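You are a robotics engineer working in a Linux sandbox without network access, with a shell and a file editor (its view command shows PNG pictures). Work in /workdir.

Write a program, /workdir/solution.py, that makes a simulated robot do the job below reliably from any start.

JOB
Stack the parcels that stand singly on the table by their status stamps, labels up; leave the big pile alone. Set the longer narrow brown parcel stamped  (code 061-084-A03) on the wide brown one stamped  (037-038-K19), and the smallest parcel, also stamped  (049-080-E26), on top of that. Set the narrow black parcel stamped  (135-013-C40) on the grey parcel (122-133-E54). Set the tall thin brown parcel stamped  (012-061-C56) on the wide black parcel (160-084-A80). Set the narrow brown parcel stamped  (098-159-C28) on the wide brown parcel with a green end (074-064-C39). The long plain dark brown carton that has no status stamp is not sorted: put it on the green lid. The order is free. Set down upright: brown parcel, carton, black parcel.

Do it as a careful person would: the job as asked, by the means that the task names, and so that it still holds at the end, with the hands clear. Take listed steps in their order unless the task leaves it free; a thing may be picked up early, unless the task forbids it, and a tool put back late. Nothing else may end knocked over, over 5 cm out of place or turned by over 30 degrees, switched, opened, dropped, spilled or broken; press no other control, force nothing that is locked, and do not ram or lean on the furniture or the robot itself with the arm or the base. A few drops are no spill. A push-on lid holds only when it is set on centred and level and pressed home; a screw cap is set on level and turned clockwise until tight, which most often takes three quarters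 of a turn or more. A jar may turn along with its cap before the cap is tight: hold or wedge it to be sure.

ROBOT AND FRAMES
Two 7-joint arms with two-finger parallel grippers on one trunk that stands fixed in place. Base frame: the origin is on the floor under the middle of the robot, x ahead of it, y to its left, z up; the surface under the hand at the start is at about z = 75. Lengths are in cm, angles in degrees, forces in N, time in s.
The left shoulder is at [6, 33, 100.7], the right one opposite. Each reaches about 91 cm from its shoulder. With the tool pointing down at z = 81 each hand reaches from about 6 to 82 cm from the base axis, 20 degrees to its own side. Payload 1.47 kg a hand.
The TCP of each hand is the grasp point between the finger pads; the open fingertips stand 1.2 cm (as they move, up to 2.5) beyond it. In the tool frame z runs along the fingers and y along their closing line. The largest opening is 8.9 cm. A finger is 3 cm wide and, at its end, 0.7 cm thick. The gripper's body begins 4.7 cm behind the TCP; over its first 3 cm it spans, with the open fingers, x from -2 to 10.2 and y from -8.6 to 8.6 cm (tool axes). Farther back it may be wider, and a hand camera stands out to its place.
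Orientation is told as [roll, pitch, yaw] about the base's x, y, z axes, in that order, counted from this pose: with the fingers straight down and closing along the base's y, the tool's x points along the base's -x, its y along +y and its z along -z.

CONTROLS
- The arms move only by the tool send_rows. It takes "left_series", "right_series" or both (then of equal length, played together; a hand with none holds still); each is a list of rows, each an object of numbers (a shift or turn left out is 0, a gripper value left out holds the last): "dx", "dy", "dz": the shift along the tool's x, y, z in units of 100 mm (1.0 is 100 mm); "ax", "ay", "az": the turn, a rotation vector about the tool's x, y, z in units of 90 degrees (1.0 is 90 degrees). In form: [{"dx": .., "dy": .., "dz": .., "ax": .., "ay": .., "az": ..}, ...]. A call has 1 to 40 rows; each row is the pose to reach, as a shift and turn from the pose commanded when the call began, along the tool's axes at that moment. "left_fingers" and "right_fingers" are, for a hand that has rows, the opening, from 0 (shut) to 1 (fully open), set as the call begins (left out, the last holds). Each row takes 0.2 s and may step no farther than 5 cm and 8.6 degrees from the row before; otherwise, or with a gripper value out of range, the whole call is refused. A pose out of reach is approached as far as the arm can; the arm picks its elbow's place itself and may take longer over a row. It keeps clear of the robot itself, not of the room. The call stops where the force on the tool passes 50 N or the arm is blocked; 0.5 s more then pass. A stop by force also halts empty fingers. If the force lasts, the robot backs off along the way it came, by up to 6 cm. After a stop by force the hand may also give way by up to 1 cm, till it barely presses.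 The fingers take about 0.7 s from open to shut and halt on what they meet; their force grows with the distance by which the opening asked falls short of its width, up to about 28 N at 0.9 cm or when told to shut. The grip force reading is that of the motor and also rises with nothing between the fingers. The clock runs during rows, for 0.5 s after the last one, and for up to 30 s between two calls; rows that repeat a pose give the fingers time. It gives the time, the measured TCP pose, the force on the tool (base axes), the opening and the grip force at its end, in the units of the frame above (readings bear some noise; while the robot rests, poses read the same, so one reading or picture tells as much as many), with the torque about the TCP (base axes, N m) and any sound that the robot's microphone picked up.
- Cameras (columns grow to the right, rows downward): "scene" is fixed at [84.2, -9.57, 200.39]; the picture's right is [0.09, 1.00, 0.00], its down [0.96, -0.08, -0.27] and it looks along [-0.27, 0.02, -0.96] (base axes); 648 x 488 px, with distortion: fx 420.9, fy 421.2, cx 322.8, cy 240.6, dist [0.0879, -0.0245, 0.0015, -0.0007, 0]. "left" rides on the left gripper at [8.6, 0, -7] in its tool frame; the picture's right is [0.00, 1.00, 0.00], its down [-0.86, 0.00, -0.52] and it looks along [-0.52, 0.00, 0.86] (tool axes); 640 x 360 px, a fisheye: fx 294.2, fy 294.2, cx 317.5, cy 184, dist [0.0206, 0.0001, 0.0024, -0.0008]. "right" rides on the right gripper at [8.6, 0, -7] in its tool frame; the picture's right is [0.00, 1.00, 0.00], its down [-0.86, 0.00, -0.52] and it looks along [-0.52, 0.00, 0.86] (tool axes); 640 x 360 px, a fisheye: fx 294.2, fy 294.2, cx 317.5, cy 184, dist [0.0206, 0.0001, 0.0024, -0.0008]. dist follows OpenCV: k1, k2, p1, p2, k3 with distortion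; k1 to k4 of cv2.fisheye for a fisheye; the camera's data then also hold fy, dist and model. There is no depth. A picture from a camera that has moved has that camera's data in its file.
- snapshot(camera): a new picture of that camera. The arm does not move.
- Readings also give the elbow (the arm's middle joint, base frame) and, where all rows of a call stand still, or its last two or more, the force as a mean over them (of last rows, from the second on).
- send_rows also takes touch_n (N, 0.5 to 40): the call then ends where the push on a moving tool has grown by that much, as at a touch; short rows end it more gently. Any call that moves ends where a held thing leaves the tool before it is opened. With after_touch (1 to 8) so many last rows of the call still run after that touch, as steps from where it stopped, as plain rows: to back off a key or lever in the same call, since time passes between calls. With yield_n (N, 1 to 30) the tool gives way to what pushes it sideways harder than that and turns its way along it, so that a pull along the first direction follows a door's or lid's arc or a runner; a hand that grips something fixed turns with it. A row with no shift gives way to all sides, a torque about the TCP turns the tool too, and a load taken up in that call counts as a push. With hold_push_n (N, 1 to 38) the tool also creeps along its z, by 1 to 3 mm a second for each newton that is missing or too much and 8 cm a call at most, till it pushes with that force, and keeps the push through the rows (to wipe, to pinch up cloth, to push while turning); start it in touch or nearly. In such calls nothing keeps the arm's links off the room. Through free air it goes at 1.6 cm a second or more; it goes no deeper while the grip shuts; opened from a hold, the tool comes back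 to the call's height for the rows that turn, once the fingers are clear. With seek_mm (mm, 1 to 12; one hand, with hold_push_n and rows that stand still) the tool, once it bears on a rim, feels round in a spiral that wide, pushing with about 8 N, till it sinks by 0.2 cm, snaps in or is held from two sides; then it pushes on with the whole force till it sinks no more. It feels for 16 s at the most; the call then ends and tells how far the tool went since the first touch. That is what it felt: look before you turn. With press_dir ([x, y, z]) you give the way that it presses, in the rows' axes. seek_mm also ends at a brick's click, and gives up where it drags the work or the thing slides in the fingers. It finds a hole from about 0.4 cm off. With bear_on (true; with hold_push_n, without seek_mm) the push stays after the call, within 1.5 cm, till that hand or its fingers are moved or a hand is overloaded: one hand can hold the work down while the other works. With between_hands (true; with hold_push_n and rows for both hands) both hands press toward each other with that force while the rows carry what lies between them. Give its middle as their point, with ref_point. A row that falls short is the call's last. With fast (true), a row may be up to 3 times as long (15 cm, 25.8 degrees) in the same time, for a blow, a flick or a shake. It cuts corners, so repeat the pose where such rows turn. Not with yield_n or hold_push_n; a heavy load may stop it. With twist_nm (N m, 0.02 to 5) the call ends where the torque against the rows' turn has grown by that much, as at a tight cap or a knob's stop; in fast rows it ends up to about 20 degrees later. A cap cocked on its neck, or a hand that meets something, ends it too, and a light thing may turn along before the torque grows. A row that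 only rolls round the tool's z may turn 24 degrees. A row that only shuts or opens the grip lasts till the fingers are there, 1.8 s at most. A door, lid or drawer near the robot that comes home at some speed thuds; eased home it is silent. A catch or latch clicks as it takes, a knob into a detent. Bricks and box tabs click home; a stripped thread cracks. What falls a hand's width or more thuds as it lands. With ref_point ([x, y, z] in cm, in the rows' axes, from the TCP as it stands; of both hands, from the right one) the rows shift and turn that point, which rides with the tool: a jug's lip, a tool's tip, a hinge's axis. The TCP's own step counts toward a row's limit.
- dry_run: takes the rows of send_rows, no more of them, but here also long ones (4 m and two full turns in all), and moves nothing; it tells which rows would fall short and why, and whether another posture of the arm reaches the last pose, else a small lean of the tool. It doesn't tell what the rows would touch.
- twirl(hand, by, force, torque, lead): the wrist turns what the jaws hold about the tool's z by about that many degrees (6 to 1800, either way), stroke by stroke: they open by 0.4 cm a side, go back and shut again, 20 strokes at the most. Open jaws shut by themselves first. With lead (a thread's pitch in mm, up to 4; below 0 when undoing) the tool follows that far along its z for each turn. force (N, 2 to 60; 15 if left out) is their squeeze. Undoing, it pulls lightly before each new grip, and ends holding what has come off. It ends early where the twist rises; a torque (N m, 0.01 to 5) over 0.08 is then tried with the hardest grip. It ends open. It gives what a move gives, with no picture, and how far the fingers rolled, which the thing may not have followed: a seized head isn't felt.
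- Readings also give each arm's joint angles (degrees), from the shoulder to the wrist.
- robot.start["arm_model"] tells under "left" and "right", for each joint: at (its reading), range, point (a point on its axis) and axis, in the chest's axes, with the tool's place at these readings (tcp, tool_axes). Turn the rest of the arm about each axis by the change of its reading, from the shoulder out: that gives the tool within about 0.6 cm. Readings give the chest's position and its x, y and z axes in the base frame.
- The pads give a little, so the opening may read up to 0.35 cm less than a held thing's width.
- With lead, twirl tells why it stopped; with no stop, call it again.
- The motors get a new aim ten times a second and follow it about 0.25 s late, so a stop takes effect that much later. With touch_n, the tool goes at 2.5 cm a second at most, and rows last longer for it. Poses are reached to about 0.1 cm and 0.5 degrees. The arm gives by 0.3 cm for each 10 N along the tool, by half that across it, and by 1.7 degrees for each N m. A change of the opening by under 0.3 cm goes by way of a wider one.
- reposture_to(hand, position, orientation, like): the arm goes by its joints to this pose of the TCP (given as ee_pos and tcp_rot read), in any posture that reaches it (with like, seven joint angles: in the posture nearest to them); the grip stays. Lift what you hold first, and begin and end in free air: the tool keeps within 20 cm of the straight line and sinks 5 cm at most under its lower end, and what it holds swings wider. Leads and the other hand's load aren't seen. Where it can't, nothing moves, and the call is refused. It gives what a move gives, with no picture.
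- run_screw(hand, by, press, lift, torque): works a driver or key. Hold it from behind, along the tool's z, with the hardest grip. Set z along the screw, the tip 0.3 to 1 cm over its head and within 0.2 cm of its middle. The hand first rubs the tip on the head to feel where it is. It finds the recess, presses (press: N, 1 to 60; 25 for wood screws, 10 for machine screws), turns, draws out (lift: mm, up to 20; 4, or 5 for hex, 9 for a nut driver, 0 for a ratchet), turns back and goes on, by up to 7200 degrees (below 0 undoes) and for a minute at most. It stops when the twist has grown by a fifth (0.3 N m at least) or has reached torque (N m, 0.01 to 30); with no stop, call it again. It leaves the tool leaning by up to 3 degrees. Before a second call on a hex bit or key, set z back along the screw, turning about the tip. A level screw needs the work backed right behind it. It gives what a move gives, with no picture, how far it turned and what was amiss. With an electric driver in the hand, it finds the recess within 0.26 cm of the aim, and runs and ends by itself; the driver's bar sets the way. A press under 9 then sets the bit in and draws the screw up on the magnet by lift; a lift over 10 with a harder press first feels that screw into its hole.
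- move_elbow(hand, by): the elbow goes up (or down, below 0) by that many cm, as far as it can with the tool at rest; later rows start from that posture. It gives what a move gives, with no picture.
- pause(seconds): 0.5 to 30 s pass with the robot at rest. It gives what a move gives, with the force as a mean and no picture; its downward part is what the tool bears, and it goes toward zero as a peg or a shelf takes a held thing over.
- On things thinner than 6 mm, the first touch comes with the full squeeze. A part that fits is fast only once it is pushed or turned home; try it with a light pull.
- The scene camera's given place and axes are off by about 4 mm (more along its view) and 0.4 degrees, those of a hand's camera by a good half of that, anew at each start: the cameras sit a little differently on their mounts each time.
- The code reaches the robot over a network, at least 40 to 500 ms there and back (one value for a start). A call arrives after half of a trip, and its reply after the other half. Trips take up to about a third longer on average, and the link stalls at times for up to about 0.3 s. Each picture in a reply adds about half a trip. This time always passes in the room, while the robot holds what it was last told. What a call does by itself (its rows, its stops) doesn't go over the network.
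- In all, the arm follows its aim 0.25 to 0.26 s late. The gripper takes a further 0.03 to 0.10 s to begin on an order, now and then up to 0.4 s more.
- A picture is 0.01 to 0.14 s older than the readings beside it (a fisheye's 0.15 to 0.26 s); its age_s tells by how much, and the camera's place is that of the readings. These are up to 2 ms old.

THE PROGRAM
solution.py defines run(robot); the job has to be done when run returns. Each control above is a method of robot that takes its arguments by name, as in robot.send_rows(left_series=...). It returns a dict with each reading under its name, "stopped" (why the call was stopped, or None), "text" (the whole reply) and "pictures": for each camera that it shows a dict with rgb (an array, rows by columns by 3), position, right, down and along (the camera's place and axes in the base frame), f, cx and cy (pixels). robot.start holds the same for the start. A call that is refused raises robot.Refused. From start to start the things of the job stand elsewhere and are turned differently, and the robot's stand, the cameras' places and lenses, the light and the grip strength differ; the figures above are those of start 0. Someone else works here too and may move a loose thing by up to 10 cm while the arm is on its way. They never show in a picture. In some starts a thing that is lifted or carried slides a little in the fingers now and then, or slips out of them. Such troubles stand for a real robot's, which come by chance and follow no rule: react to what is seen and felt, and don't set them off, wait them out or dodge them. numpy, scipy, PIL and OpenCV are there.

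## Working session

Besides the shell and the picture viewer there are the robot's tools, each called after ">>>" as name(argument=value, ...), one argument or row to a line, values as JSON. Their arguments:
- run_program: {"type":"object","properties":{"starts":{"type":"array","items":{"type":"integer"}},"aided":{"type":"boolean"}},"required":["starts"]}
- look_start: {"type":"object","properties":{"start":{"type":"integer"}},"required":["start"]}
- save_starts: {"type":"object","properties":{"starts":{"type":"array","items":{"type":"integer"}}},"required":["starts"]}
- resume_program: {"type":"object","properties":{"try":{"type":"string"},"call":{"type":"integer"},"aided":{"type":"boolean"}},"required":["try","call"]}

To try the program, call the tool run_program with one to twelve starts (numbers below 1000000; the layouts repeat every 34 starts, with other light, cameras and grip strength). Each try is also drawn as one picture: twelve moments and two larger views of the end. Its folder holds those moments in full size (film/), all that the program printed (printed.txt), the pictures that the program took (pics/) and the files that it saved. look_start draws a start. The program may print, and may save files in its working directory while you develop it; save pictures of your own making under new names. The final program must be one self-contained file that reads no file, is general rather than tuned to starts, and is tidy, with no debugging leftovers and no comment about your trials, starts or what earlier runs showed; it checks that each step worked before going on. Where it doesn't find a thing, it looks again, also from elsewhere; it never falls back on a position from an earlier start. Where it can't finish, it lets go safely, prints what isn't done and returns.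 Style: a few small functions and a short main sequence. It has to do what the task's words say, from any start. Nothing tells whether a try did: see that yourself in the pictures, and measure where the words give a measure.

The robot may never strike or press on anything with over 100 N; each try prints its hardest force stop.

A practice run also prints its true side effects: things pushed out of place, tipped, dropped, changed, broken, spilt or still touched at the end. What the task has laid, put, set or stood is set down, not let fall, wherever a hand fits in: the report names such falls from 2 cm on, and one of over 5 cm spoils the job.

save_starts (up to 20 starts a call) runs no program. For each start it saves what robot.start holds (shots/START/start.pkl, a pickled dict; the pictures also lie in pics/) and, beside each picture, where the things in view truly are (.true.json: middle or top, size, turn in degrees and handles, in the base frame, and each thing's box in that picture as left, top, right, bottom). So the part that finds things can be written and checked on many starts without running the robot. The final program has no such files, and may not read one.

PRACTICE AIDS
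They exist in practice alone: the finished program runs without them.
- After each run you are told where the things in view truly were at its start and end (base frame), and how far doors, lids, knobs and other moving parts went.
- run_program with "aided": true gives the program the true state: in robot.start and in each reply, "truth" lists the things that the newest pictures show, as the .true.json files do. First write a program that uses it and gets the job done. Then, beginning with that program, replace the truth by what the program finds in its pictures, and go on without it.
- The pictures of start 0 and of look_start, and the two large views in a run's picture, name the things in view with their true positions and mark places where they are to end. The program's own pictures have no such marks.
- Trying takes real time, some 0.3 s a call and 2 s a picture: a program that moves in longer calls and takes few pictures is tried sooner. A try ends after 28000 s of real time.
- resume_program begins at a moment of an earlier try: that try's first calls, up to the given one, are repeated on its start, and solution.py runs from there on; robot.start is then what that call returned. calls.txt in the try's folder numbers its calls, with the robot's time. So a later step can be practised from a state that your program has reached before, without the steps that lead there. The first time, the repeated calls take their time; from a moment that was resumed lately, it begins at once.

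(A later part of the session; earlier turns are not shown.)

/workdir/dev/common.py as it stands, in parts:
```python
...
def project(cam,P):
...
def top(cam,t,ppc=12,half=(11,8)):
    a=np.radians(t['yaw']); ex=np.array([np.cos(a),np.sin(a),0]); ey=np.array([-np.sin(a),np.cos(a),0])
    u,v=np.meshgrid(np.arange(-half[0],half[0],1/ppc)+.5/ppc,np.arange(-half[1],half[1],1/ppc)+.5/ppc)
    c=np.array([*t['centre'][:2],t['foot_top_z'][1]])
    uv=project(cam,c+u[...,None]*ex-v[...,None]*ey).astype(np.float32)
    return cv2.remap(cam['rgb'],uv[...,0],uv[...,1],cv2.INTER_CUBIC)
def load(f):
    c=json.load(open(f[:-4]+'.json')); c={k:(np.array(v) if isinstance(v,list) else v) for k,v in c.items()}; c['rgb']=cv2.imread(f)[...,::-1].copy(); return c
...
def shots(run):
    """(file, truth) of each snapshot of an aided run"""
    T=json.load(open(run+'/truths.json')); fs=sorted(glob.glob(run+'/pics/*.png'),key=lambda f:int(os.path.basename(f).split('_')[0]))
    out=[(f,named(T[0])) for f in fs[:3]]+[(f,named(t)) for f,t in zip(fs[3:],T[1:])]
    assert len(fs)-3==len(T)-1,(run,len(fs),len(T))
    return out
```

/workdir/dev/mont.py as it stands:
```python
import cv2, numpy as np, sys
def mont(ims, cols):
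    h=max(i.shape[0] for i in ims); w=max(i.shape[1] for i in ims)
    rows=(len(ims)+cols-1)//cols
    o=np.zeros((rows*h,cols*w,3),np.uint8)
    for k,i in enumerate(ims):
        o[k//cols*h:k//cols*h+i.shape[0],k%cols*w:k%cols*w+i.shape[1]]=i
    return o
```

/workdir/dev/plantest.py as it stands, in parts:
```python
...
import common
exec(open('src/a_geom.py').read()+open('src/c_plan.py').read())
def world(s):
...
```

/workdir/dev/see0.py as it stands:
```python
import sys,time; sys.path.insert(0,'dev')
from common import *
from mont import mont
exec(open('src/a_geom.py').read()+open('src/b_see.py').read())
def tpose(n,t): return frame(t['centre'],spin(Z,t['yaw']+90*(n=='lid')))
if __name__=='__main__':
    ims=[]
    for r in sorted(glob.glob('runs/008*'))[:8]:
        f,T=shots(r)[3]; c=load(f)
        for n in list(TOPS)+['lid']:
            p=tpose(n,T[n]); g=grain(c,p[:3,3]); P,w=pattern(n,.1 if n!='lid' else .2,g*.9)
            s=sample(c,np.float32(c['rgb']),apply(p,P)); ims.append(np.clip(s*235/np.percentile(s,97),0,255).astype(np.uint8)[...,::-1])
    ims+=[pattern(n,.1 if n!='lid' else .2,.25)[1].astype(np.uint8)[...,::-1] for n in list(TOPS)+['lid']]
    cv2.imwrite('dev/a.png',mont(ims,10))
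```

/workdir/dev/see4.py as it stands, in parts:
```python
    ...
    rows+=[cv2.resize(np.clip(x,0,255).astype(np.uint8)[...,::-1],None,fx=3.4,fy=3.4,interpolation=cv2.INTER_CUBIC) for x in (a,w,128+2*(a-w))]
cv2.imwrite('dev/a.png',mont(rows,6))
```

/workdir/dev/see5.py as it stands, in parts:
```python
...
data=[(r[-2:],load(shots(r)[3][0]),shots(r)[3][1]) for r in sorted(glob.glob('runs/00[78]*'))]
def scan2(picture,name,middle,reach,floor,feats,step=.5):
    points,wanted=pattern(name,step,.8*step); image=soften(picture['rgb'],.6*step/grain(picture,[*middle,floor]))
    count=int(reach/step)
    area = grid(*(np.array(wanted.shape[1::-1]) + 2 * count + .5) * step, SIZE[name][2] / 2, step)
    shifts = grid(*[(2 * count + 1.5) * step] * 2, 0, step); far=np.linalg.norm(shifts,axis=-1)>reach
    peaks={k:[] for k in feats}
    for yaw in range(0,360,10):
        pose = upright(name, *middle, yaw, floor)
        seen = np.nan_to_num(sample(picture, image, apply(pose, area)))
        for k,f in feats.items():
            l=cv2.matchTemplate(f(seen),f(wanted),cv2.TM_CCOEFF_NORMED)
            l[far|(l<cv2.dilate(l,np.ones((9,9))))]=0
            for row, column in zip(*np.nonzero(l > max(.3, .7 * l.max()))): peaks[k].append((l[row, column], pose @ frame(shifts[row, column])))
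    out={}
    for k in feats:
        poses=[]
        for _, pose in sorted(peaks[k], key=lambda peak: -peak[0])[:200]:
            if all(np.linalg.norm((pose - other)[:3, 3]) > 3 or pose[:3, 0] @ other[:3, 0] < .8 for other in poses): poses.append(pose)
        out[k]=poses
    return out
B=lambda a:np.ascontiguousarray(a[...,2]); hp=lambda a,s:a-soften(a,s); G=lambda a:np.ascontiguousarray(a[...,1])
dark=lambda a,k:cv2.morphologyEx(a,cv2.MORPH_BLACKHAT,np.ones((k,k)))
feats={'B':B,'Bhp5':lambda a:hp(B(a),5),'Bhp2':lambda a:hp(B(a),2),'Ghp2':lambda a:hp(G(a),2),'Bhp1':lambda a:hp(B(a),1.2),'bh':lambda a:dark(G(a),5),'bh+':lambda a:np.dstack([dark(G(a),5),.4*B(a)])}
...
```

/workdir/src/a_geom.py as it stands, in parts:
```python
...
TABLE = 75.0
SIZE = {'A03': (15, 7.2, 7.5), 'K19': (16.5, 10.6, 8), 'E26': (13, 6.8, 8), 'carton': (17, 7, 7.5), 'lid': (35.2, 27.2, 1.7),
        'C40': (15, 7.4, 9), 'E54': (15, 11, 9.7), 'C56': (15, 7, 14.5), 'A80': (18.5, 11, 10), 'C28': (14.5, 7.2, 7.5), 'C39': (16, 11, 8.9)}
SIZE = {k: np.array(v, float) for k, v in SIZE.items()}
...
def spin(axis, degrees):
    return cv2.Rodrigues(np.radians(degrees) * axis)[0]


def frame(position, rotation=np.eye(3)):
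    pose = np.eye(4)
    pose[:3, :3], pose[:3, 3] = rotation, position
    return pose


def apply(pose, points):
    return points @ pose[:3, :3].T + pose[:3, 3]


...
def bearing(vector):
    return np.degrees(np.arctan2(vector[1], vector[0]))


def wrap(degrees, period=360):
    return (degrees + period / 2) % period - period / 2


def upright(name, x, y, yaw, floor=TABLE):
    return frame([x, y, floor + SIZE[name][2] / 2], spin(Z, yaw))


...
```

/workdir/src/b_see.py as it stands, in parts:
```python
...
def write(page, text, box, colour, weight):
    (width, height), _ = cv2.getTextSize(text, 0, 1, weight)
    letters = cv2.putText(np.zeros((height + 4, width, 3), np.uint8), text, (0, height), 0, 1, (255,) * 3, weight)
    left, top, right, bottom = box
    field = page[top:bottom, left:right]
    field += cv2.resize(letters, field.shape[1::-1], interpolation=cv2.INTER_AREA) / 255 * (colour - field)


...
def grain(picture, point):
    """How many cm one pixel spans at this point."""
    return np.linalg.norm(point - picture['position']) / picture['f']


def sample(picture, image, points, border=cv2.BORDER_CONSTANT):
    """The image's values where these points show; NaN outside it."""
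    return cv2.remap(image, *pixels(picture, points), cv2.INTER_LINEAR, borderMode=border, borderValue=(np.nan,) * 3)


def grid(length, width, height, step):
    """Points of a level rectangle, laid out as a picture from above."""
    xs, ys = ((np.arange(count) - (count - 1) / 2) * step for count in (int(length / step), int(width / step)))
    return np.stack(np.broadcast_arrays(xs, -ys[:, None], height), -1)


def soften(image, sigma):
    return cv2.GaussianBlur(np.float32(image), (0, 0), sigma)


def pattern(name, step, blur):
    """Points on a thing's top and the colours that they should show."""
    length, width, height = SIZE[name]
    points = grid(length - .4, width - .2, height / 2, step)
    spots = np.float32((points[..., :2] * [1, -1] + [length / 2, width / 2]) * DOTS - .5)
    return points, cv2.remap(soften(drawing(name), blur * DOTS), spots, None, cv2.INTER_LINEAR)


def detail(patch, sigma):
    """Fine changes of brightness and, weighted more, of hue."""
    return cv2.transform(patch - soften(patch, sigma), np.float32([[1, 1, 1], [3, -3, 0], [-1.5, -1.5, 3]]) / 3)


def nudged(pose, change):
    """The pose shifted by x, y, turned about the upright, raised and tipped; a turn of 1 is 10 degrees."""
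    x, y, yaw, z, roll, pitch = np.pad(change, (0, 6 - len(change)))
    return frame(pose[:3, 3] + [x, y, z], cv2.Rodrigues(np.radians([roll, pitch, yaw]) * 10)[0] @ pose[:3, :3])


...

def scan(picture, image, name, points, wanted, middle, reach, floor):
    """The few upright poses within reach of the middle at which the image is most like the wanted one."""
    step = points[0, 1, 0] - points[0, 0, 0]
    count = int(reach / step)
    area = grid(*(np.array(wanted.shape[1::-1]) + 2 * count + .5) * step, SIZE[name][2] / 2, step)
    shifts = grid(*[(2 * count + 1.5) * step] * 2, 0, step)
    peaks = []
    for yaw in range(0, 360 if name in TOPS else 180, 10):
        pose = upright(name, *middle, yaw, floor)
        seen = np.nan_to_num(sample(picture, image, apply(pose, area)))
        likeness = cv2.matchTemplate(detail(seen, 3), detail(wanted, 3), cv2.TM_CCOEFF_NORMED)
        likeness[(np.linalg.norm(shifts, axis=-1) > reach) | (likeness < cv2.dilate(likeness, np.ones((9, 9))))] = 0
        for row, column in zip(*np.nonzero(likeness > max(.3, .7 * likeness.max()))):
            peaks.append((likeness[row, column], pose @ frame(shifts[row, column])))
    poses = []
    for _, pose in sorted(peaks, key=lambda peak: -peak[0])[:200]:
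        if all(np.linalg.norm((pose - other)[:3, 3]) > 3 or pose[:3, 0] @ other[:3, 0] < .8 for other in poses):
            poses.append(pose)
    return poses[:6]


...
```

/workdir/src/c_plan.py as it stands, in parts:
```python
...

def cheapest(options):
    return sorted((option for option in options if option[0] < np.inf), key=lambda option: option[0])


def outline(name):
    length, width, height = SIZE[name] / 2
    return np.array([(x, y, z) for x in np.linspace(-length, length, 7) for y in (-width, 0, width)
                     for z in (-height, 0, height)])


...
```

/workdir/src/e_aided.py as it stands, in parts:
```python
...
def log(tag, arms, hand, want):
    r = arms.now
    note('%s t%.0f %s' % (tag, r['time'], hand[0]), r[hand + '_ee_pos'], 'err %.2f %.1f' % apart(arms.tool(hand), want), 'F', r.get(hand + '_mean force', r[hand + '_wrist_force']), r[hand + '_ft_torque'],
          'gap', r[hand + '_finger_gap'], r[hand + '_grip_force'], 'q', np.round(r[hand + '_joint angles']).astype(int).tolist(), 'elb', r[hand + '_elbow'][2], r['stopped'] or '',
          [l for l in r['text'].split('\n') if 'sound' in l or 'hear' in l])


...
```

```bash
cd /workdir && cat > dev/see6.py <<'EOF'
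exec(open('dev/see5.py').read().split('R={k:')[0])
ims=[]
for tag,c,T in [data[i] for i in (2,3,4,13,14,16)]:
    im=np.clip(c['rgb'][...,::-1]*1.4,0,255).astype(np.uint8)
    for n,col in (('E26',(0,0,255)),('A03',(0,255,0))):
      for k,P in scan2(c,n,(60,-5),60,TABLE,{'a':feats['Bhp5']}).items():
        for i,q in enumerate(P[:10]):
            uv=project(c,apply(q,SIZE[n]*np.array([[1,1,1],[1,-1,1],[-1,-1,1],[-1,1,1]])/2)).astype(np.int32); cv2.polylines(im,[uv],True,col); cv2.putText(im,str(i),tuple(uv[0]),0,.4,col)
    ims.append(im)
cv2.imwrite('dev/a.png',mont(ims,3))
EOF
cd /workdir && PYTHONPATH=dev python dev/see6.py
```

```text
Traceback (most recent call last):
  File "/workdir/dev/see6.py", line 1, in <module>
    exec(open('dev/see5.py').read().split('R={k:')[0])
    ~~~~^^^^^^^^^^^^^^^^^^^^^^^^^^^^^^^^^^^^^^^^^^^^^^
  File "<string>", line 1, in <module>
  File "/workdir/dev/see0.py", line 2, in <module>
    from common import *
  File "/workdir/dev/common.py", line 15, in <module>
    import cv2
ModuleNotFoundError: No module named 'cv2'
```

View /workdir/dev/a.png

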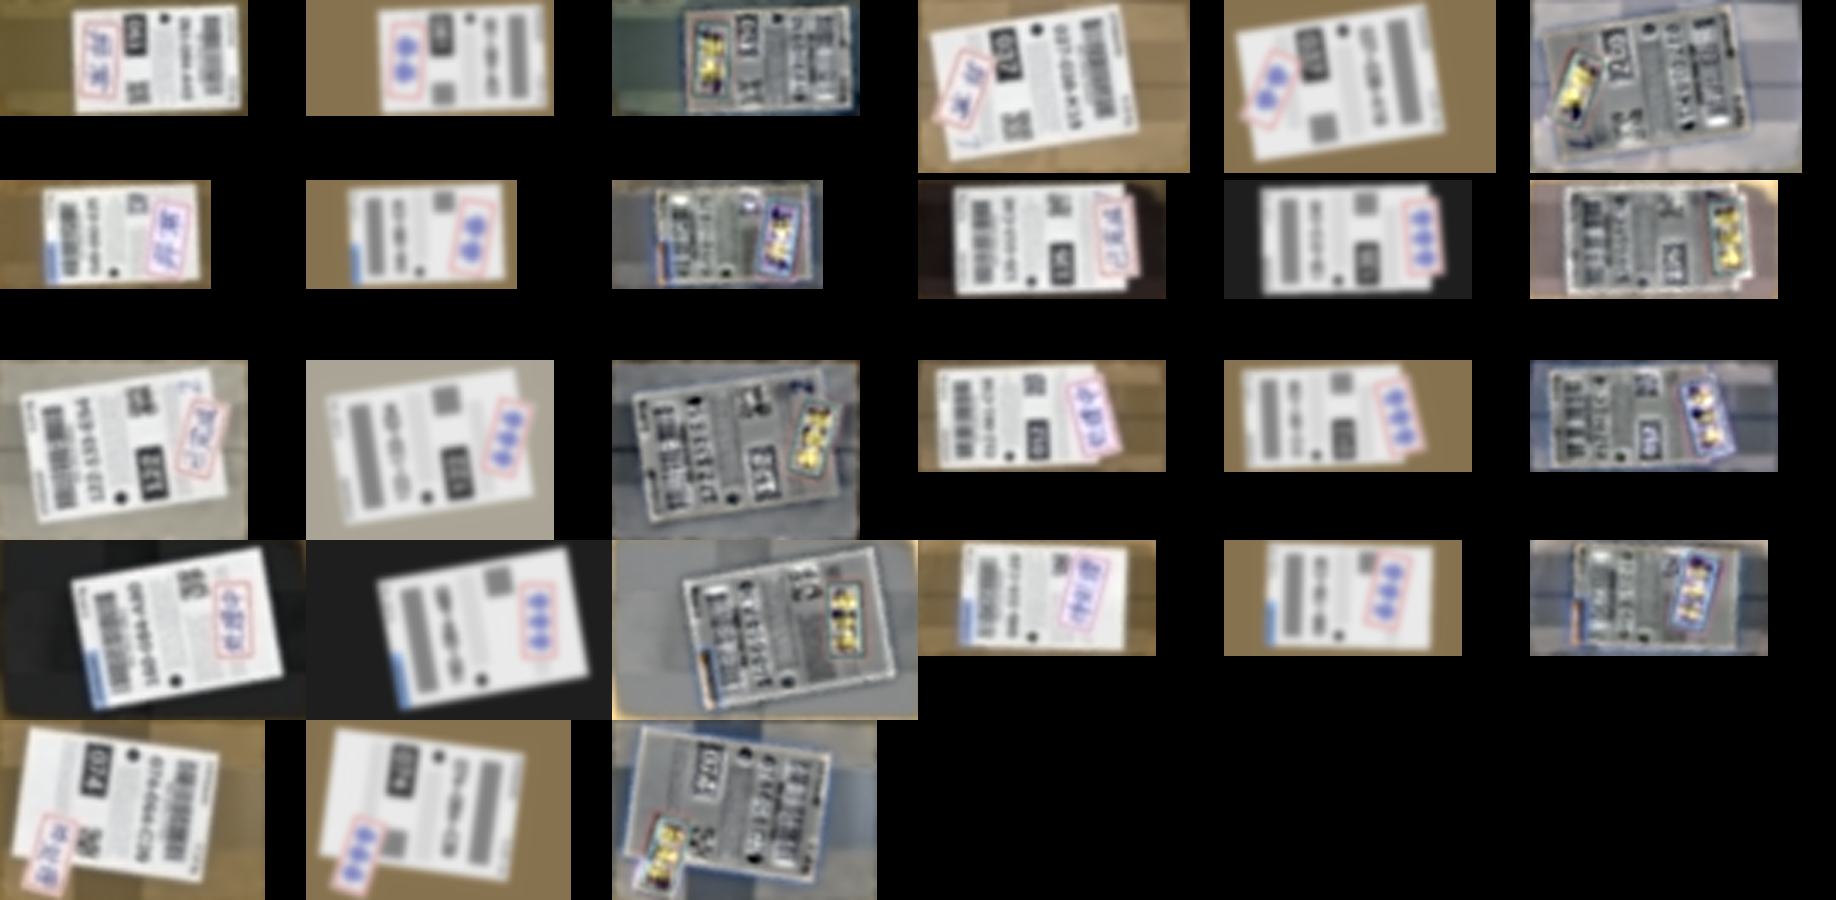

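```bash
cd /workdir && python dev/see6.py
```

```text
(no output)
```

View /workdir/dev/a.png

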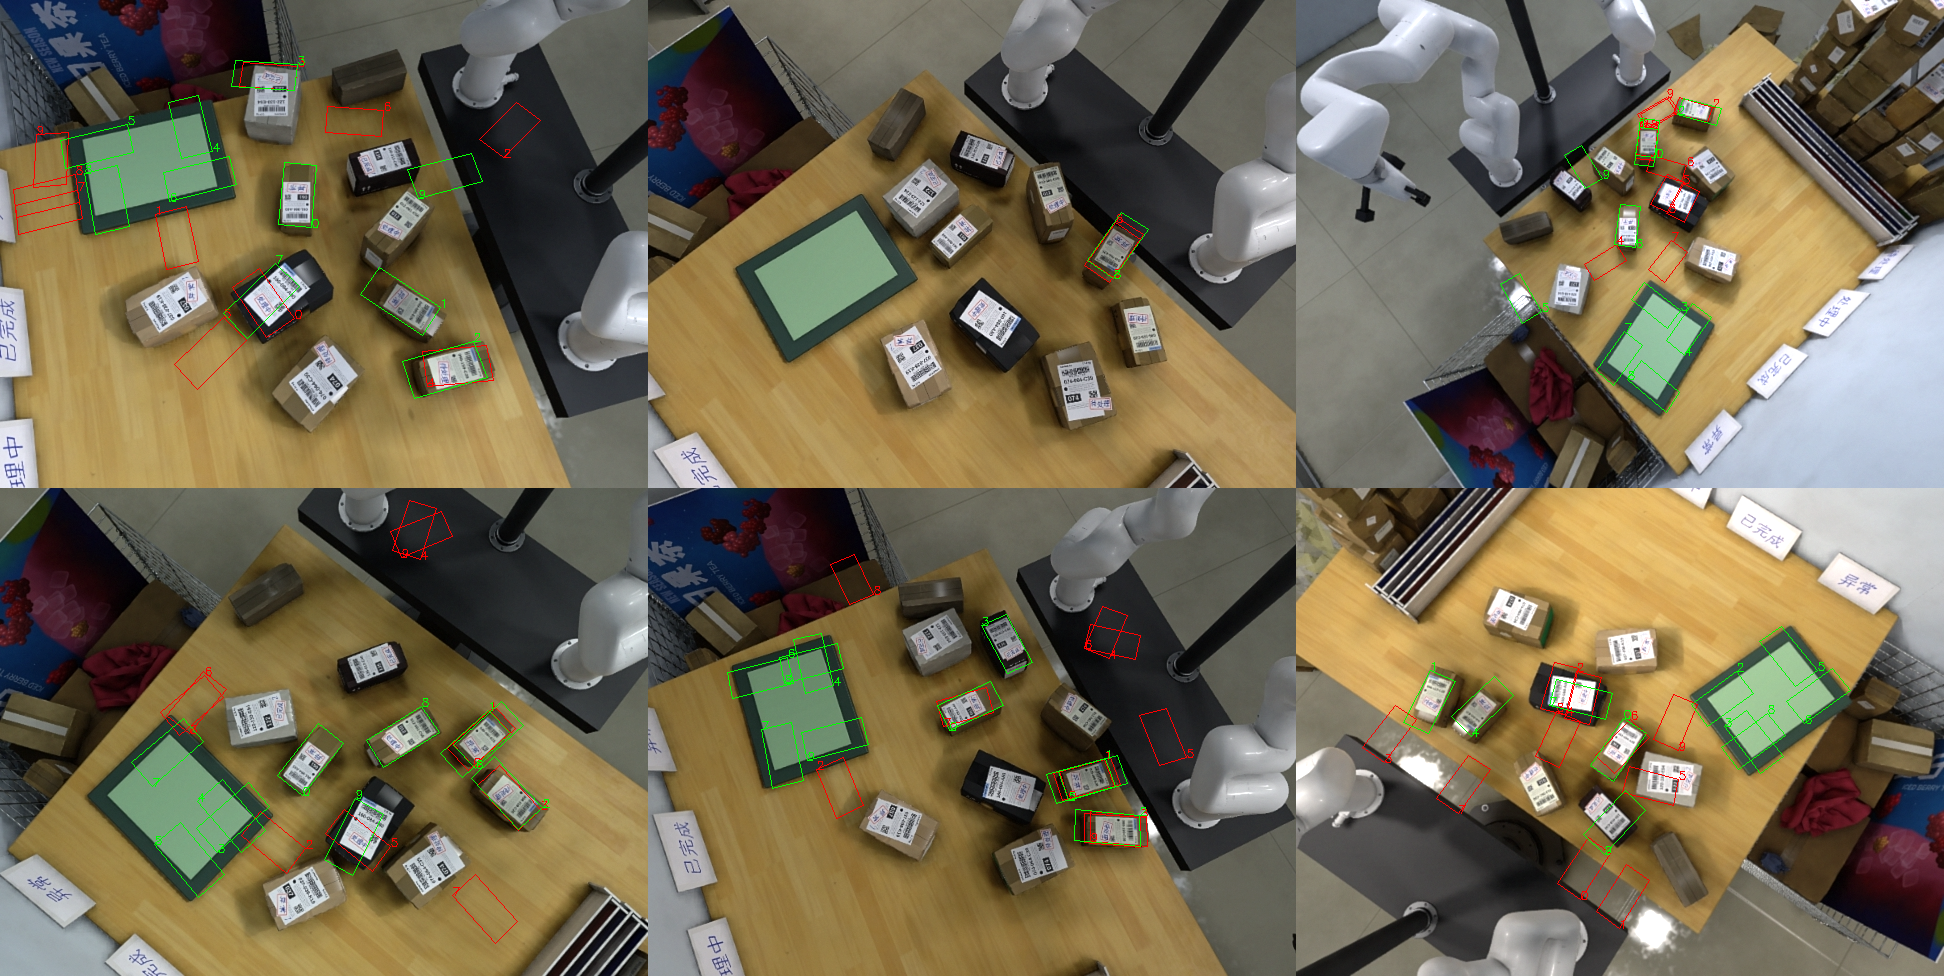

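```bash
cd /workdir && python - <<'EOF'
s=open('dev/see5.py').read()
s=s.replace("l=cv2.matchTemplate(f(seen),f(wanted),cv2.TM_CCOEFF_NORMED)","w=f(wanted*.7); a=f(seen); l=1-cv2.matchTemplate(a,w,cv2.TM_SQDIFF)/(w*w).sum()")
s=s.replace("l[far|(l<cv2.dilate(l,np.ones((9,9))))]=0","l[far|(l<cv2.dilate(l,np.ones((9,9))))]=-9").replace("l > max(.3, .7 * l.max())","l > 0.05")
i=s.index("feats={"); j=s.index("R={k:")
s=s[:i]+"""L=lambda a:np.log(a+30)
feats={'B2':lambda a:hp(L(B(a)),2),'B4':lambda a:hp(L(B(a)),4),'G2':lambda a:hp(L(G(a)),2),'B1':lambda a:hp(L(B(a)),1.2),'bh':lambda a:dark(L(G(a)),5),
'bhB':lambda a:np.dstack([dark(L(G(a)),5),hp(L(B(a)),3)]),'cl':lambda a:np.dstack([dark(L(B(a)),5),.5*L(B(a))]),'det':lambda a:detail(L(a),3)}
"""+s[j:]
open('dev/see5.py','w').write(s)
EOF
export OMP_NUM_THREADS=1; python dev/see5.py 0 > /tmp/o0 & python dev/see5.py 1 > /tmp/o1; wait; cat /tmp/o0 /tmp/o1
```

```text
B2 [16  2  2  0  1  0  1  1  0 67] [ 99  99 102  99  99  99   1  99  99]
B4 [ 9  3  1  1  1  0  0  0  0 75] [99 99 99 99 99 99  3 99 99]
G2 [21  3  0  0  0  1  1  0  0 64] [ 99  99  99  99  99  99   1 105  99]
B1 [18  3  1  0  0  0  2  0  0 66] [ 99 107  99  99  99  99   1 123  99]
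bh [18  1  1  1  1  2  0  0  0 66] [99 99 99 99  3 99 99 99 99]
bhB [14  3  0  0  0  1  0  1  0 71] [99 99 99 99 99 99  1 99 99]
cl [50  7  7  2  2  0  1  0  0 21] [99  3 99 30  0 99  2 47 14]
det [16  2  2  1  2  0  1  0  1 65] [99 99 99 99 99 99  1 99 99]
B2 [10  1  0  0  0  0  0  0  0 79] [ 99  99  99  99  99  99   1  99 100]
B4 [10  0  0  0  0  0  0  1  1 78] [99 99 99 99 99 99  0 99 99]
G2 [14  3  0  0  1  0  1  0  0 71] [99 99 99 99 99 99  1 99 99]
B1 [10  2  1  2  1  0  0  0  0 74] [99 99 99 99 99 99  1 99 99]
bh [13  2  0  1  1  2  1  0  0 70] [99 99 99 99  3 99 99 99 99]
bhB [10  0  0  1  0  0  0  0  0 79] [ 99  99  99  99  99  99   3  99 101]
cl [56  3  7  1  2  1  1  0  3 16] [99  0 99 35  0  9  2 40  2]
det [13  1  0  0  0  2  0  0  0 74] [99 99 99 99 99 99  1 99 99]
```

```bash
cd /workdir && python - <<'EOF'
s=open('dev/see5.py').read()
s=s.replace("w=f(wanted*.7);","w=np.ascontiguousarray(f(.7*cv2.copyMakeBorder(wanted,9,9,9,9,cv2.BORDER_CONSTANT,value=(140,110,55)))[9:-9,9:-9]);")
open('dev/see5.py','w').write(s)
EOF
export OMP_NUM_THREADS=1; python dev/see5.py 0 > /tmp/o0 & python dev/see5.py 1 > /tmp/o1; wait; cat /tmp/o0 /tmp/o1
```

```text
B2 [78  5  2  1  0  1  0  0  0  3] [ 5  1 99  3  0  0  1 99  2]
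B4 [76  6  1  2  0  0  0  0  0  5] [12  1 48 12  0 12  2  3  0]
G2 [45 11  5  0  0  0  0  0  0 29] [99 72 99  2 30 99  0 99 99]
B1 [65  5  3  0  1  1  0  2  1 12] [ 2 49 99  2 16  0  0 99 99]
bh [33 10  0  2  1  1  0  2  0 41] [99 18 99 99  0 99 68 99 99]
bhB [79  2  0  2  0  0  0  0  0  7] [14  0 99 24  0  3  1 21 58]
cl [59  6  3  1  2  0  3  0  0 16] [40  3 99 11  0 99  2 99 26]
det [74  5  1  1  1  2  1  0  0  5] [ 4  0 99  1  0 99  0 99  0]
B2 [74  5  4  0  0  0  0  1  0  6] [10  0 22 99  0  0  0  7 99]
B4 [76  6  1  1  1  1  0  0  0  4] [61  0 12 99  0  0  2  1  5]
G2 [51  6  1  0  1  1  0  0  0 30] [99 99 99 99  0 99  0 99 99]
B1 [68  1  3  3  2  0  0  0  0 13] [ 4  0 30 99  0  0  2 33 99]
bh [36  8  6  1  1  1  0  0  0 37] [99 99 99 99  1 99  2 99 99]
bhB [77  5  0  0  0  1  0  1  0  6] [41  0 24 28  0  0  0  7 99]
cl [68  5  3  0  1  0  3  1  0  9] [99  0 99 16  0  6  4 52  6]
det [77  3  1  0  2  1  0  0  0  6] [ 5  0  4 53  0 99  0  1 36]
```

```bash
cd /workdir && python - <<'EOF'
s=open('dev/see5.py').read()
s=s.replace("l=1-cv2.matchTemplate(a,w,cv2.TM_SQDIFF)/(w*w).sum()","l=cv2.matchTemplate(a,w,cv2.TM_CCORR)/(w*w).sum()").replace("l > 0.05","l > 0.35")
i=s.index("feats={"); j=s.index("R={k:")
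s=s[:i]+"""def gr(a,c):
    g=np.dstack(np.gradient(a)); return np.float32(g/np.sqrt((g*g).sum(-1,keepdims=True)+c*c))
feats={'B.03':lambda a:gr(L(B(a)),.03),'B.06':lambda a:gr(L(B(a)),.06),'G.03':lambda a:gr(L(G(a)),.03),'B.015':lambda a:gr(L(B(a)),.015),'tanh':lambda a:np.tanh(hp(L(B(a)),1.5)/.05)}
"""+s[j:]
open('dev/see5.py','w').write(s)
EOF
export OMP_NUM_THREADS=1; python dev/see5.py 0 > /tmp/o0 & python dev/see5.py 1 > /tmp/o1; wait; cat /tmp/o0 /tmp/o1
```

```text
B.03 [71 16  0  3  0  0  0  0  0  0] [3 0 3 1 1 1 0 3 0]
B.06 [72 15  1  2  0  0  0  0  0  0] [3 0 2 1 1 1 0 3 0]
G.03 [73 13  1  1  2  0  0  0  0  0] [4 1 4 0 1 3 0 0 0]
B.015 [74 13  1  1  0  0  0  0  1  0] [3 0 8 1 1 1 0 2 0]
tanh [70 11  5  2  1  0  0  0  0  1] [ 3  2 19  0  0  1  0  3  0]
B.03 [68 15  4  2  1  0  0  0  0  0] [2 0 0 3 1 1 0 4 0]
B.06 [65 18  4  2  1  0  0  0  0  0] [1 0 0 3 1 1 0 4 0]
G.03 [71 14  4  1  0  0  0  0  0  0] [2 0 1 3 1 2 0 1 0]
B.015 [66 17  4  2  1  0  0  0  0  0] [2 0 0 3 1 1 0 4 0]
tanh [73 12  2  2  1  0  0  0  0  0] [1 0 3 2 0 1 0 4 0]
```

```bash
cd /workdir && python - <<'EOF'
s=open('src/b_see.py').read()
i=s.index('def scan(')
s=s[:i]+'''def edges(patch):
    """The direction of each edge in a patch, whatever its strength."""
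    slope = np.dstack(np.gradient(np.log(np.nan_to_num(patch[..., 1]) + 30)))
    return slope / np.hypot(np.linalg.norm(slope, axis=-1, keepdims=True), .03)


def distinct(ranked, count):
    """The first few poses that differ from those before them."""
    poses = []
    for pose in ranked:
        if len(poses) < count and all(np.linalg.norm((pose - other)[:3, 3]) > 3 or pose[:3, 0] @ other[:3, 0] < .8 for other in poses):
            poses.append(pose)
    return poses


def search_top(picture, name, middle, reach, floor):
    """Upright poses within reach of the middle at which the picture's edges run like those of the thing's top."""
    step = 1.2 if name == 'lid' else .5
    wanted, count = edges(pattern(name, step, .8 * step)[1]), int(reach / step)
    image = soften(picture['rgb'], .6 * step / grain(picture, [*middle, floor]))
    area = grid(*(np.array(wanted.shape[1::-1]) + 2 * count + .5) * step, SIZE[name][2] / 2, step)
    shifts, peaks = grid(*[(2 * count + 1.5) * step] * 2, 0, step), []
    for yaw in range(0, 360, 10):
        pose = upright(name, *middle, yaw, floor)
        match = cv2.matchTemplate(edges(sample(picture, image, apply(pose, area))), wanted, cv2.TM_CCORR) / (wanted ** 2).sum()
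        peak = (match > .35) & (match == cv2.dilate(match, np.ones((9, 9)))) & (np.linalg.norm(shifts, axis=-1) < reach)
        peaks += [(-value, pose @ frame(shift)) for value, shift in zip(match[peak], shifts[peak])]
    return distinct([pose for _, pose in cheapest(peaks)], 2 + int(reach / 10))
'''
open('src/b_see.py','w').write(s)
s=open('src/c_plan.py').read()
blk=s[s.index('def cheapest'):s.index('def outline')]
open('src/c_plan.py','w').write(s.replace(blk,''))
open('src/a_geom.py','a').write('\n\n'+blk.rstrip()+'\n')
EOF
cat > dev/col.py <<'EOF'
from see0 import *
rows={}
def feat(c): c=np.log(np.float32(c)+4); return np.stack([c.mean(-1),c[...,0]-c[...,2],c[...,0]-c[...,1]],-1)
ims=[]
for r in sorted(glob.glob('runs/00[78]*')):
    S=shots(r); pick=[S[3]]
    for f,T in S:
        if 'scene' in f or 'carton' not in T: continue
        c=json.load(open(f[:-4]+'.json')); t=T['carton']; d=np.array(c['position'])-t['centre']
        if t['foot_top_z'][0]<75.2 and np.hypot(*d[:2])<14 and 14<d[2]<26: pick.append((f,T)); break
    for f,T in pick:
        c=load(f); F=feat(soften(c['rgb'],1)); w=np.median(F[(F[...,1]>.7)&(F[...,2]>.08)&(F[...,0]>3.6)],0)
        p=tpose('carton',T['carton']); v=np.nanmedian(sample(c,F,apply(p,grid(14,4.5,3.75,.5))).reshape(-1,3),0)
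        print(r[-2:],f[-9:-4],'wood',w.round(2),'carton-wood',(v-w).round(2))
        if len(ims)<12 and r[-1] in '3468':
            D=F-w; ims.append(cv2.resize(np.hstack([cv2.applyColorMap(np.uint8(np.clip((D[...,1]+1.5)*140,0,255)),cv2.COLORMAP_TURBO)]),None,fx=.73,fy=.73))
cv2.imwrite('dev/a.png',mont(ims,4))
EOF
python dev/col.py
```

```text
t1 scene wood [4.58 0.75 0.2 ] carton-wood [-0.49 -0.47 -0.12]
t1 right wood [4.14 0.78 0.19] carton-wood [-0.59 -0.51 -0.12]
11 scene wood [4.29 0.76 0.16] carton-wood [-0.43 -0.53 -0.12]
11 right wood [4.22 0.88 0.22] carton-wood [-0.44 -0.51 -0.11]
13 scene wood [4.26 0.76 0.18] carton-wood [-0.83 -0.51 -0.13]
13 right wood [4.19 0.78 0.18] carton-wood [-0.17 -0.55 -0.14]
t2 scene wood [4.42 0.78 0.21] carton-wood [-0.57 -0.47 -0.11]
t2 right wood [4.12 0.79 0.18] carton-wood [ 0.01 -0.58 -0.13]
t3 scene wood [4.14 0.76 0.2 ] carton-wood [-0.31 -0.55 -0.14]
t3 right wood [4.21 0.79 0.19] carton-wood [-0.17 -0.56 -0.12]
t5 scene wood [4.41 0.8  0.19] carton-wood [-0.79 -0.43 -0.11]
t5 right wood [4.45 0.77 0.17] carton-wood [-0.33 -0.53 -0.12]
t6 scene wood [4.43 0.77 0.17] carton-wood [-0.53 -0.49 -0.12]
t6 right wood [4.24 0.88 0.23] carton-wood [-0.37 -0.46 -0.11]
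t9 scene wood [4.29 0.74 0.18] carton-wood [-0.48 -0.5  -0.12]
t9 right wood [4.56 0.77 0.18] carton-wood [-0.57 -0.49 -0.12]
34 scene wood [4.39 0.77 0.19] carton-wood [-0.68 -0.49 -0.12]
34 right wood [3.9  0.89 0.18] carton-wood [-0.27 -0.63 -0.13]
35 scene wood [4.46 0.74 0.18] carton-wood [-0.45 -0.51 -0.13]
35 right wood [4.32 0.79 0.19] carton-wood [-0.53 -0.5  -0.13]
36 scene wood [4.36 0.79 0.19] carton-wood [-0.67 -0.49 -0.11]
36 right wood [4.13 0.76 0.16] carton-wood [-0.17 -0.55 -0.12]
37 scene wood [4.54 0.79 0.22] carton-wood [-0.84 -0.42 -0.1 ]
37 right wood [4.25 0.87 0.23] carton-wood [-0.2  -0.54 -0.12]
38 scene wood [4.49 0.78 0.2 ] carton-wood [-0.68 -0.47 -0.11]
38 right wood [4.3  0.9  0.24] carton-wood [-0.4  -0.53 -0.12]
39 scene wood [4.3  0.78 0.17] carton-wood [-0.71 -0.5  -0.13]
39 right wood [4.13 0.84 0.19] carton-wood [-0.18 -0.48 -0.11]
40 scene wood [4.28 0.8  0.2 ] carton-wood [-0.52 -0.51 -0.11]
40 right wood [4.24 0.82 0.21] carton-wood [-0.35 -0.49 -0.12]
41 scene wood [4.53 0.76 0.19] carton-wood [-0.42 -0.49 -0.12]
41 right wood [4.33 0.78 0.21] carton-wood [-0.53 -0.47 -0.1 ]
42 scene wood [4.64 0.81 0.22] carton-wood [-0.55 -0.45 -0.11]
42 right wood [4.44 0.88 0.25] carton-wood [-0.44 -0.47 -0.11]
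43 scene wood [4.37 0.81 0.18] carton-wood [-0.58 -0.47 -0.12]
43 right wood [4.38 0.83 0.18] carton-wood [-0.72 -0.5  -0.11]
44 scene wood [4.5  0.82 0.22] carton-wood [-0.57 -0.45 -0.11]
44 right wood [4.3  0.92 0.25] carton-wood [-0.54 -0.44 -0.09]
45 scene wood [4.16 0.75 0.16] carton-wood [-0.26 -0.57 -0.13]
45 right wood [4.14 0.78 0.17] carton-wood [-0.36 -0.54 -0.13]
```

View /workdir/dev/a.png

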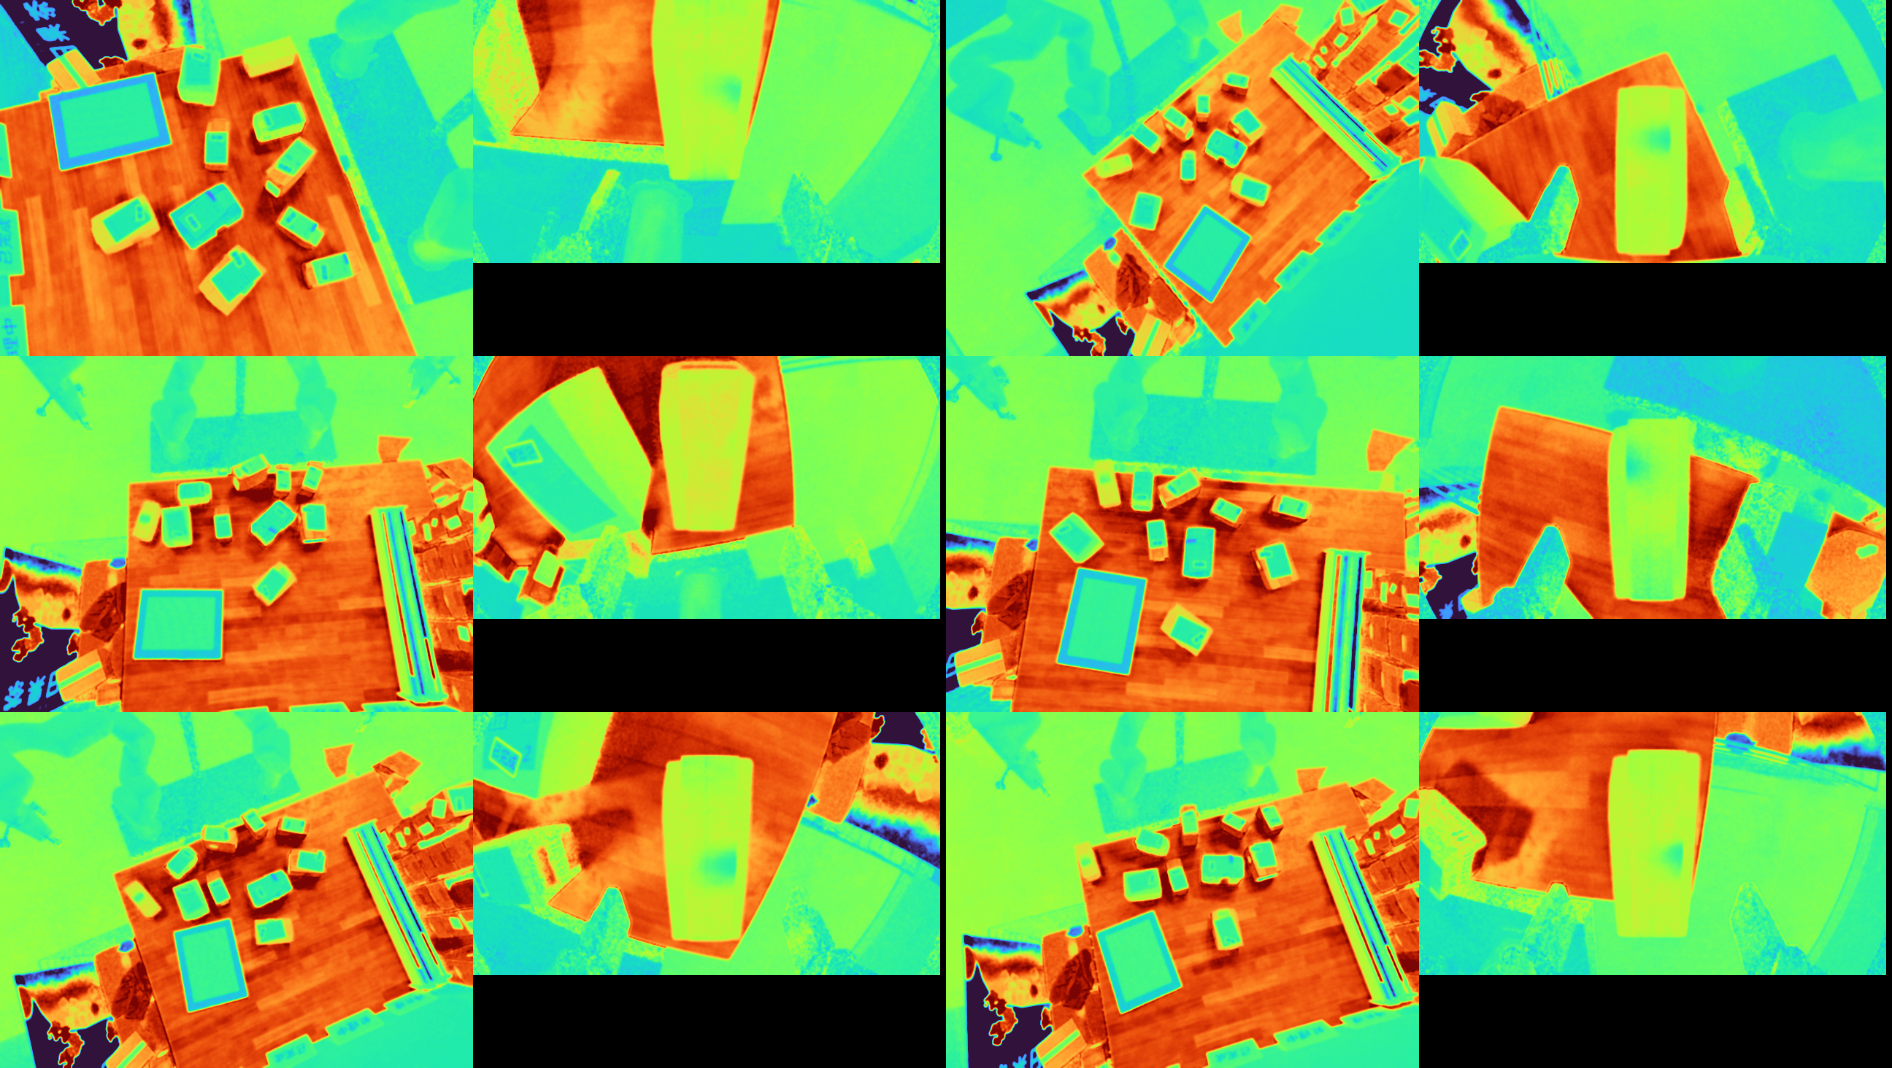

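```bash
cd /workdir && cat >> src/b_see.py <<'EOF'


def tints(picture, blur):
    """How far each pixel's brightness and hue are from the carton's, with the table's wood as the measure."""
    tint = cv2.transform(np.log(soften(picture['rgb'], blur) + 4), np.float32([[1 / 3] * 3, [1, 0, -1], [1, -1, 0]]))
    wood = tint[(tint > [3.5, .55, .08]).all(-1)]
    return np.float32((tint - (np.median(wood, 0) if len(wood) else 0) + [.5, .5, .12]) / [.5, .14, .06])


@functools.cache
def ribs(name):
    """Points along the twelve edges of a thing's box, and the normals of the two faces that meet at each."""
    half = SIZE[name] / 2
    return np.array([(half * (one + other + share * along), one, other)
                     for along, first, second in ((X, Y, Z), (Y, Z, X), (Z, X, Y)) for one in (first, -first) for other in (second, -second)
                     for share in np.linspace(-.7, .7, int(1.2 * half @ along))]).transpose(1, 0, 2)


def outline_likeness(picture, tint, name, turn, middles, margin):
    """For each middle, how well the box's outline parts carton colour from other colours."""
    points, one, other = ribs(name)
    rays = ((picture['position'] - middles) @ turn)[:, None] - points
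    facing, facing_other = (rays * one).sum(-1, keepdims=True), (rays * other).sum(-1, keepdims=True)
    outward = margin * (abs(facing_other) * one + abs(facing) * other) / np.hypot(facing, facing_other)
    inner, outer, body = (sample(picture, tint, middles[:, None] + spots @ turn.T)
                          for spots in (points - outward, points + outward, .6 * points[None]))
    rim = (facing * facing_other < 0)[..., 0]
    step = np.nan_to_num(((inner - outer) ** 2).sum(-1), nan=.3)
    plain = np.nan_to_num(np.exp(-(body ** 2).sum(-1) / 4), nan=.3).mean(1)
    return np.sqrt(plain) * (rim * step / (step + 1)).sum(1) / rim.sum(1)


def fit_outline(picture, name, pose):
    span = grain(picture, pose[:3, 3])
    for margin in (.9, max(.25, 1.5 * span)):
        tint = tints(picture, .7 * margin / span)

        def unlike(change):
            trial = nudged(pose, change)
            return -outline_likeness(picture, tint, name, trial[:3, :3], trial[None, :3, 3], margin)[0]

        best = minimize(unlike, np.zeros(3), method='Nelder-Mead',
                        options=dict(initial_simplex=margin * np.eye(4, 3) - margin / 4, xatol=.02, fatol=1e-3))
        pose = nudged(pose, best.x)
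    return -best.fun, pose


def search_outline(picture, name, middle, reach, floor):
    """Upright poses within reach of the middle at which the picture shows the carton's colour and outline."""
    centre = upright(name, *middle, 0, floor)[:3, 3]
    tint, shifts = tints(picture, .7 / grain(picture, centre)), grid(2 * reach, 2 * reach, 0, 1)
    plain = np.exp(-(sample(picture, tint, centre + shifts) ** 2).sum(-1) / 4)
    middles, peaks = centre + shifts[(soften(np.nan_to_num(plain), 2) > .35) & (np.linalg.norm(shifts, axis=-1) < reach)], []
    for yaw in range(0, 180 if len(middles) else 0, 10):
        match = outline_likeness(picture, tint, name, spin(Z, yaw), middles, 1)
        peaks += [(-match[k], frame(middles[k], spin(Z, yaw))) for k in np.argsort(-match)[:20]]
    return distinct([pose for _, pose in cheapest(peaks)], 2 + int(reach / 20))
EOF
cat > dev/see7.py <<'EOF'
from see0 import *
cv2.setNumThreads(1)
n='carton'
def err(p,q):
    d=np.linalg.inv(p)@q; return np.array([d[0,3],d[1,3],wrap(bearing(d[:3,0]),180)])
for r in sorted(glob.glob('runs/00[78]*'))[int(sys.argv[1])::2]:
    S=shots(r); f,T=S[3]; c=load(f); t0=time.time(); p=tpose(n,T[n])
    R=[fit_outline(c,n,q) for q in search_outline(c,n,(60,-5),70,TABLE)]
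    ok=lambda q:(abs(err(p,q))<[2.5,2.5,10]).all()
    g=max([(l,q) for l,q in R if ok(q)],default=(0,p),key=lambda x:x[0]); b=max([(l,q) for l,q in R if np.hypot(*err(p,q)[:2])>6],default=(0,p),key=lambda x:x[0])
    o='%s %2.0f/%2.0f %s %s %.0fs |'%(r[-2:],100*g[0],100*b[0],err(p,g[1]).round(1),b[1][:2,3].round(),time.time()-t0)
    for f,T in S:
        if 'scene' in f or n not in T: continue
        c=json.load(open(f[:-4]+'.json')); t=T[n]; d=np.array(c['position'])-t['centre']
        if t['foot_top_z'][0]<77 and np.hypot(*d[:2])<14 and 10<d[2]<26:
            c=load(f); p=tpose(n,t); l,q=max([fit_outline(c,n,q) for q in search_outline(c,n,p[:2,3]+[3.3,-2.4],12,t['foot_top_z'][0])],default=(0,p),key=lambda x:x[0])
            o+=' h%.0f%s %2.0f(%.1f %.1f %.0f)'%(d[2],'L'*(t['foot_top_z'][0]>76),100*l,*err(p,q))
    print(o,flush=True)
EOF
export OMP_NUM_THREADS=1; python dev/see7.py 0 > /tmp/o0 & python dev/see7.py 1 > /tmp/o1; wait; cat /tmp/o0 /tmp/o1
```

```text
t1 60/51 [ 1.1  0.2 -3.2] [57. 53.] 2s | h24 78(-0.1 0.1 0) h18 74(0.2 0.0 0) h14 62(2.4 0.1 -0) h14L 61(3.7 0.0 1) h21L 83(-0.0 0.1 -1)
13 64/54 [-0.6  0.4 -0.8] [ 95. -53.] 2s | h17 64(-1.2 0.2 -3) h13 55(-1.9 0.0 -2) h15 69(0.4 0.1 -2) h23 79(0.0 0.1 -1) h18 73(0.2 0.1 -1) h12 58(-2.5 0.1 -1) h12L 61(-2.5 0.1 -2) h20L 88(-0.3 0.0 -0)
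t3 70/50 [ 0.7  0.3 -3.3] [54. 59.] 2s | h24 74(0.2 -0.1 -1) h18 66(-0.1 -0.1 0) h13 49(2.1 -0.5 -0) h26 50(3.4 0.2 -1) h23 80(0.1 -0.0 0) h18 69(-0.2 -0.1 0) h12 51(3.9 0.4 7) h12L 48(1.5 -0.1 4) h20L 88(0.2 0.1 -0)
t6 70/42 [ 0.6  0.5 -0.5] [29. 16.] 2s | h19 85(0.2 0.0 -1) h13 81(0.3 0.0 -0) h15 71(0.8 -0.1 -1) h23 80(-0.0 -0.1 0) h18 67(-0.3 -0.0 1) h12 50(-3.4 0.1 4) h12L 52(-3.8 -0.1 -1) h20L 80(-0.2 -0.0 -0)
34 79/ 0 [-0.1  0.3 -0.1] [ 28. -36.] 1s | h22 76(-0.1 -0.3 0) h17 69(-0.9 -0.3 -1) h20L 90(-0.1 -0.2 0)
36 79/50 [1.4 0.5 1.1] [55. 55.] 2s | h20 82(0.2 0.1 0) h16 82(0.3 0.2 0) h19L 86(0.1 0.2 -0)
38 72/46 [ 1.2  0.2 -3.8] [26. 19.] 2s | h20 79(-0.1 0.2 -0) h16 75(-0.0 0.1 0) h19L 87(-0.1 0.2 -0)
40 63/54 [ 0.1  0.8 -1.4] [ 94. -65.] 1s | h19 84(0.3 0.1 -1) h12 80(0.4 0.1 -0) h15 78(0.5 -0.0 -1) h23 79(-0.1 0.1 0) h18 73(2.2 -2.3 0) h23 79(-0.2 0.1 0) h18 70(-0.2 0.1 -0) h20L 79(-0.1 0.1 -0)
42 86/46 [-1.   0.2  0.3] [ 23. -30.] 2s | h22 83(0.3 0.1 -0) h17 77(0.2 0.0 -0) h20L 85(0.3 0.1 -1)
44 87/58 [-1.2 -0.9  0.7] [ 23. -28.] 2s | h22 85(-0.3 -0.0 1) h17 75(-0.3 -0.0 1) h20L 82(-0.0 -0.1 -1)
11 71/ 0 [-0.2 -0.5  1.9] [ 43. -52.] 1s | h23 83(0.0 -0.0 -0) h18 74(-0.0 -0.1 -0) h12 57(3.3 -0.1 4) h12L 61(2.4 -0.1 -0) h20L 77(1.3 -0.1 0)
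t2 71/45 [-0.4 -0.4  3. ] [ 96. -64.] 2s | h20 72(-0.2 0.0 -0) h16 61(-0.7 0.1 -0) h19L 85(0.2 0.1 -0)
t5 65/60 [-0.8  0.1 -3.9] [ 95. -58.] 1s | h18 75(0.2 -0.0 -0) h14 72(-0.0 -0.1 0) h17 70(0.1 -0.1 -0) h23 83(0.3 -0.0 -0) h18 71(0.1 -0.1 -0) h12 48(2.8 -0.0 -2) h12L 54(2.7 0.0 -3) h20L 84(0.2 0.0 -1)
t9 69/60 [-0.3  1.9 -2.1] [55. 37.] 1s | h24 86(-0.1 -0.1 -0) h18 80(0.1 -0.1 1) h13 68(1.1 -0.2 -0) h13L 70(2.3 -0.3 0) h21L 88(0.1 0.0 -2)
35 65/44 [-0.9  0.5 -0.4] [55. 48.] 1s | h25 78(-0.6 -0.2 0) h18 70(-0.6 -0.2 1) h21L 80(-0.4 0.1 0)
37 60/54 [ 1.1 -0.  -5. ] [55. 55.] 2s | h24 76(0.0 0.2 -0) h18 69(-0.2 0.2 -0) h21L 79(1.1 -0.0 -0)
39 74/52 [-0.7  0.9  0.7] [ 95. -61.] 1s | h21 22(5.7 -2.5 65) h17 46(0.8 0.1 1) h25 50(0.2 -0.2 -3) h19 50(0.1 0.4 -7) h25 55(0.0 0.2 -10) h18 83(0.1 0.1 0) h14 78(0.1 0.0 0) h17 70(-0.0 0.0 -0) h23 84(0.2 -0.0 -0) h18 76(0.2 -0.1 0) h23 83(0.1 -0.1 0) h18 75(0.2 -0.1 0) h20L 81(0.2 0.1 -1)
41 70/42 [ 1.  -0.7 -3.5] [54. 59.] 2s | h22 79(-0.4 0.2 -1) h17 69(-0.4 0.2 -1) h20L 87(-0.4 0.1 -0)
43 65/41 [ 0.4 -0.2 -2.4] [56. 39.] 1s | h24 85(-0.2 0.0 -1) h18 76(-0.1 0.0 -0) h21L 87(-0.2 0.0 -1)
45 65/41 [ 1.5 -0.5 -4.4] [ 96. -64.] 1s | h23 86(-0.0 -0.2 0) h18 76(0.0 -0.2 -0) h20L 78(0.9 -0.2 1)
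```

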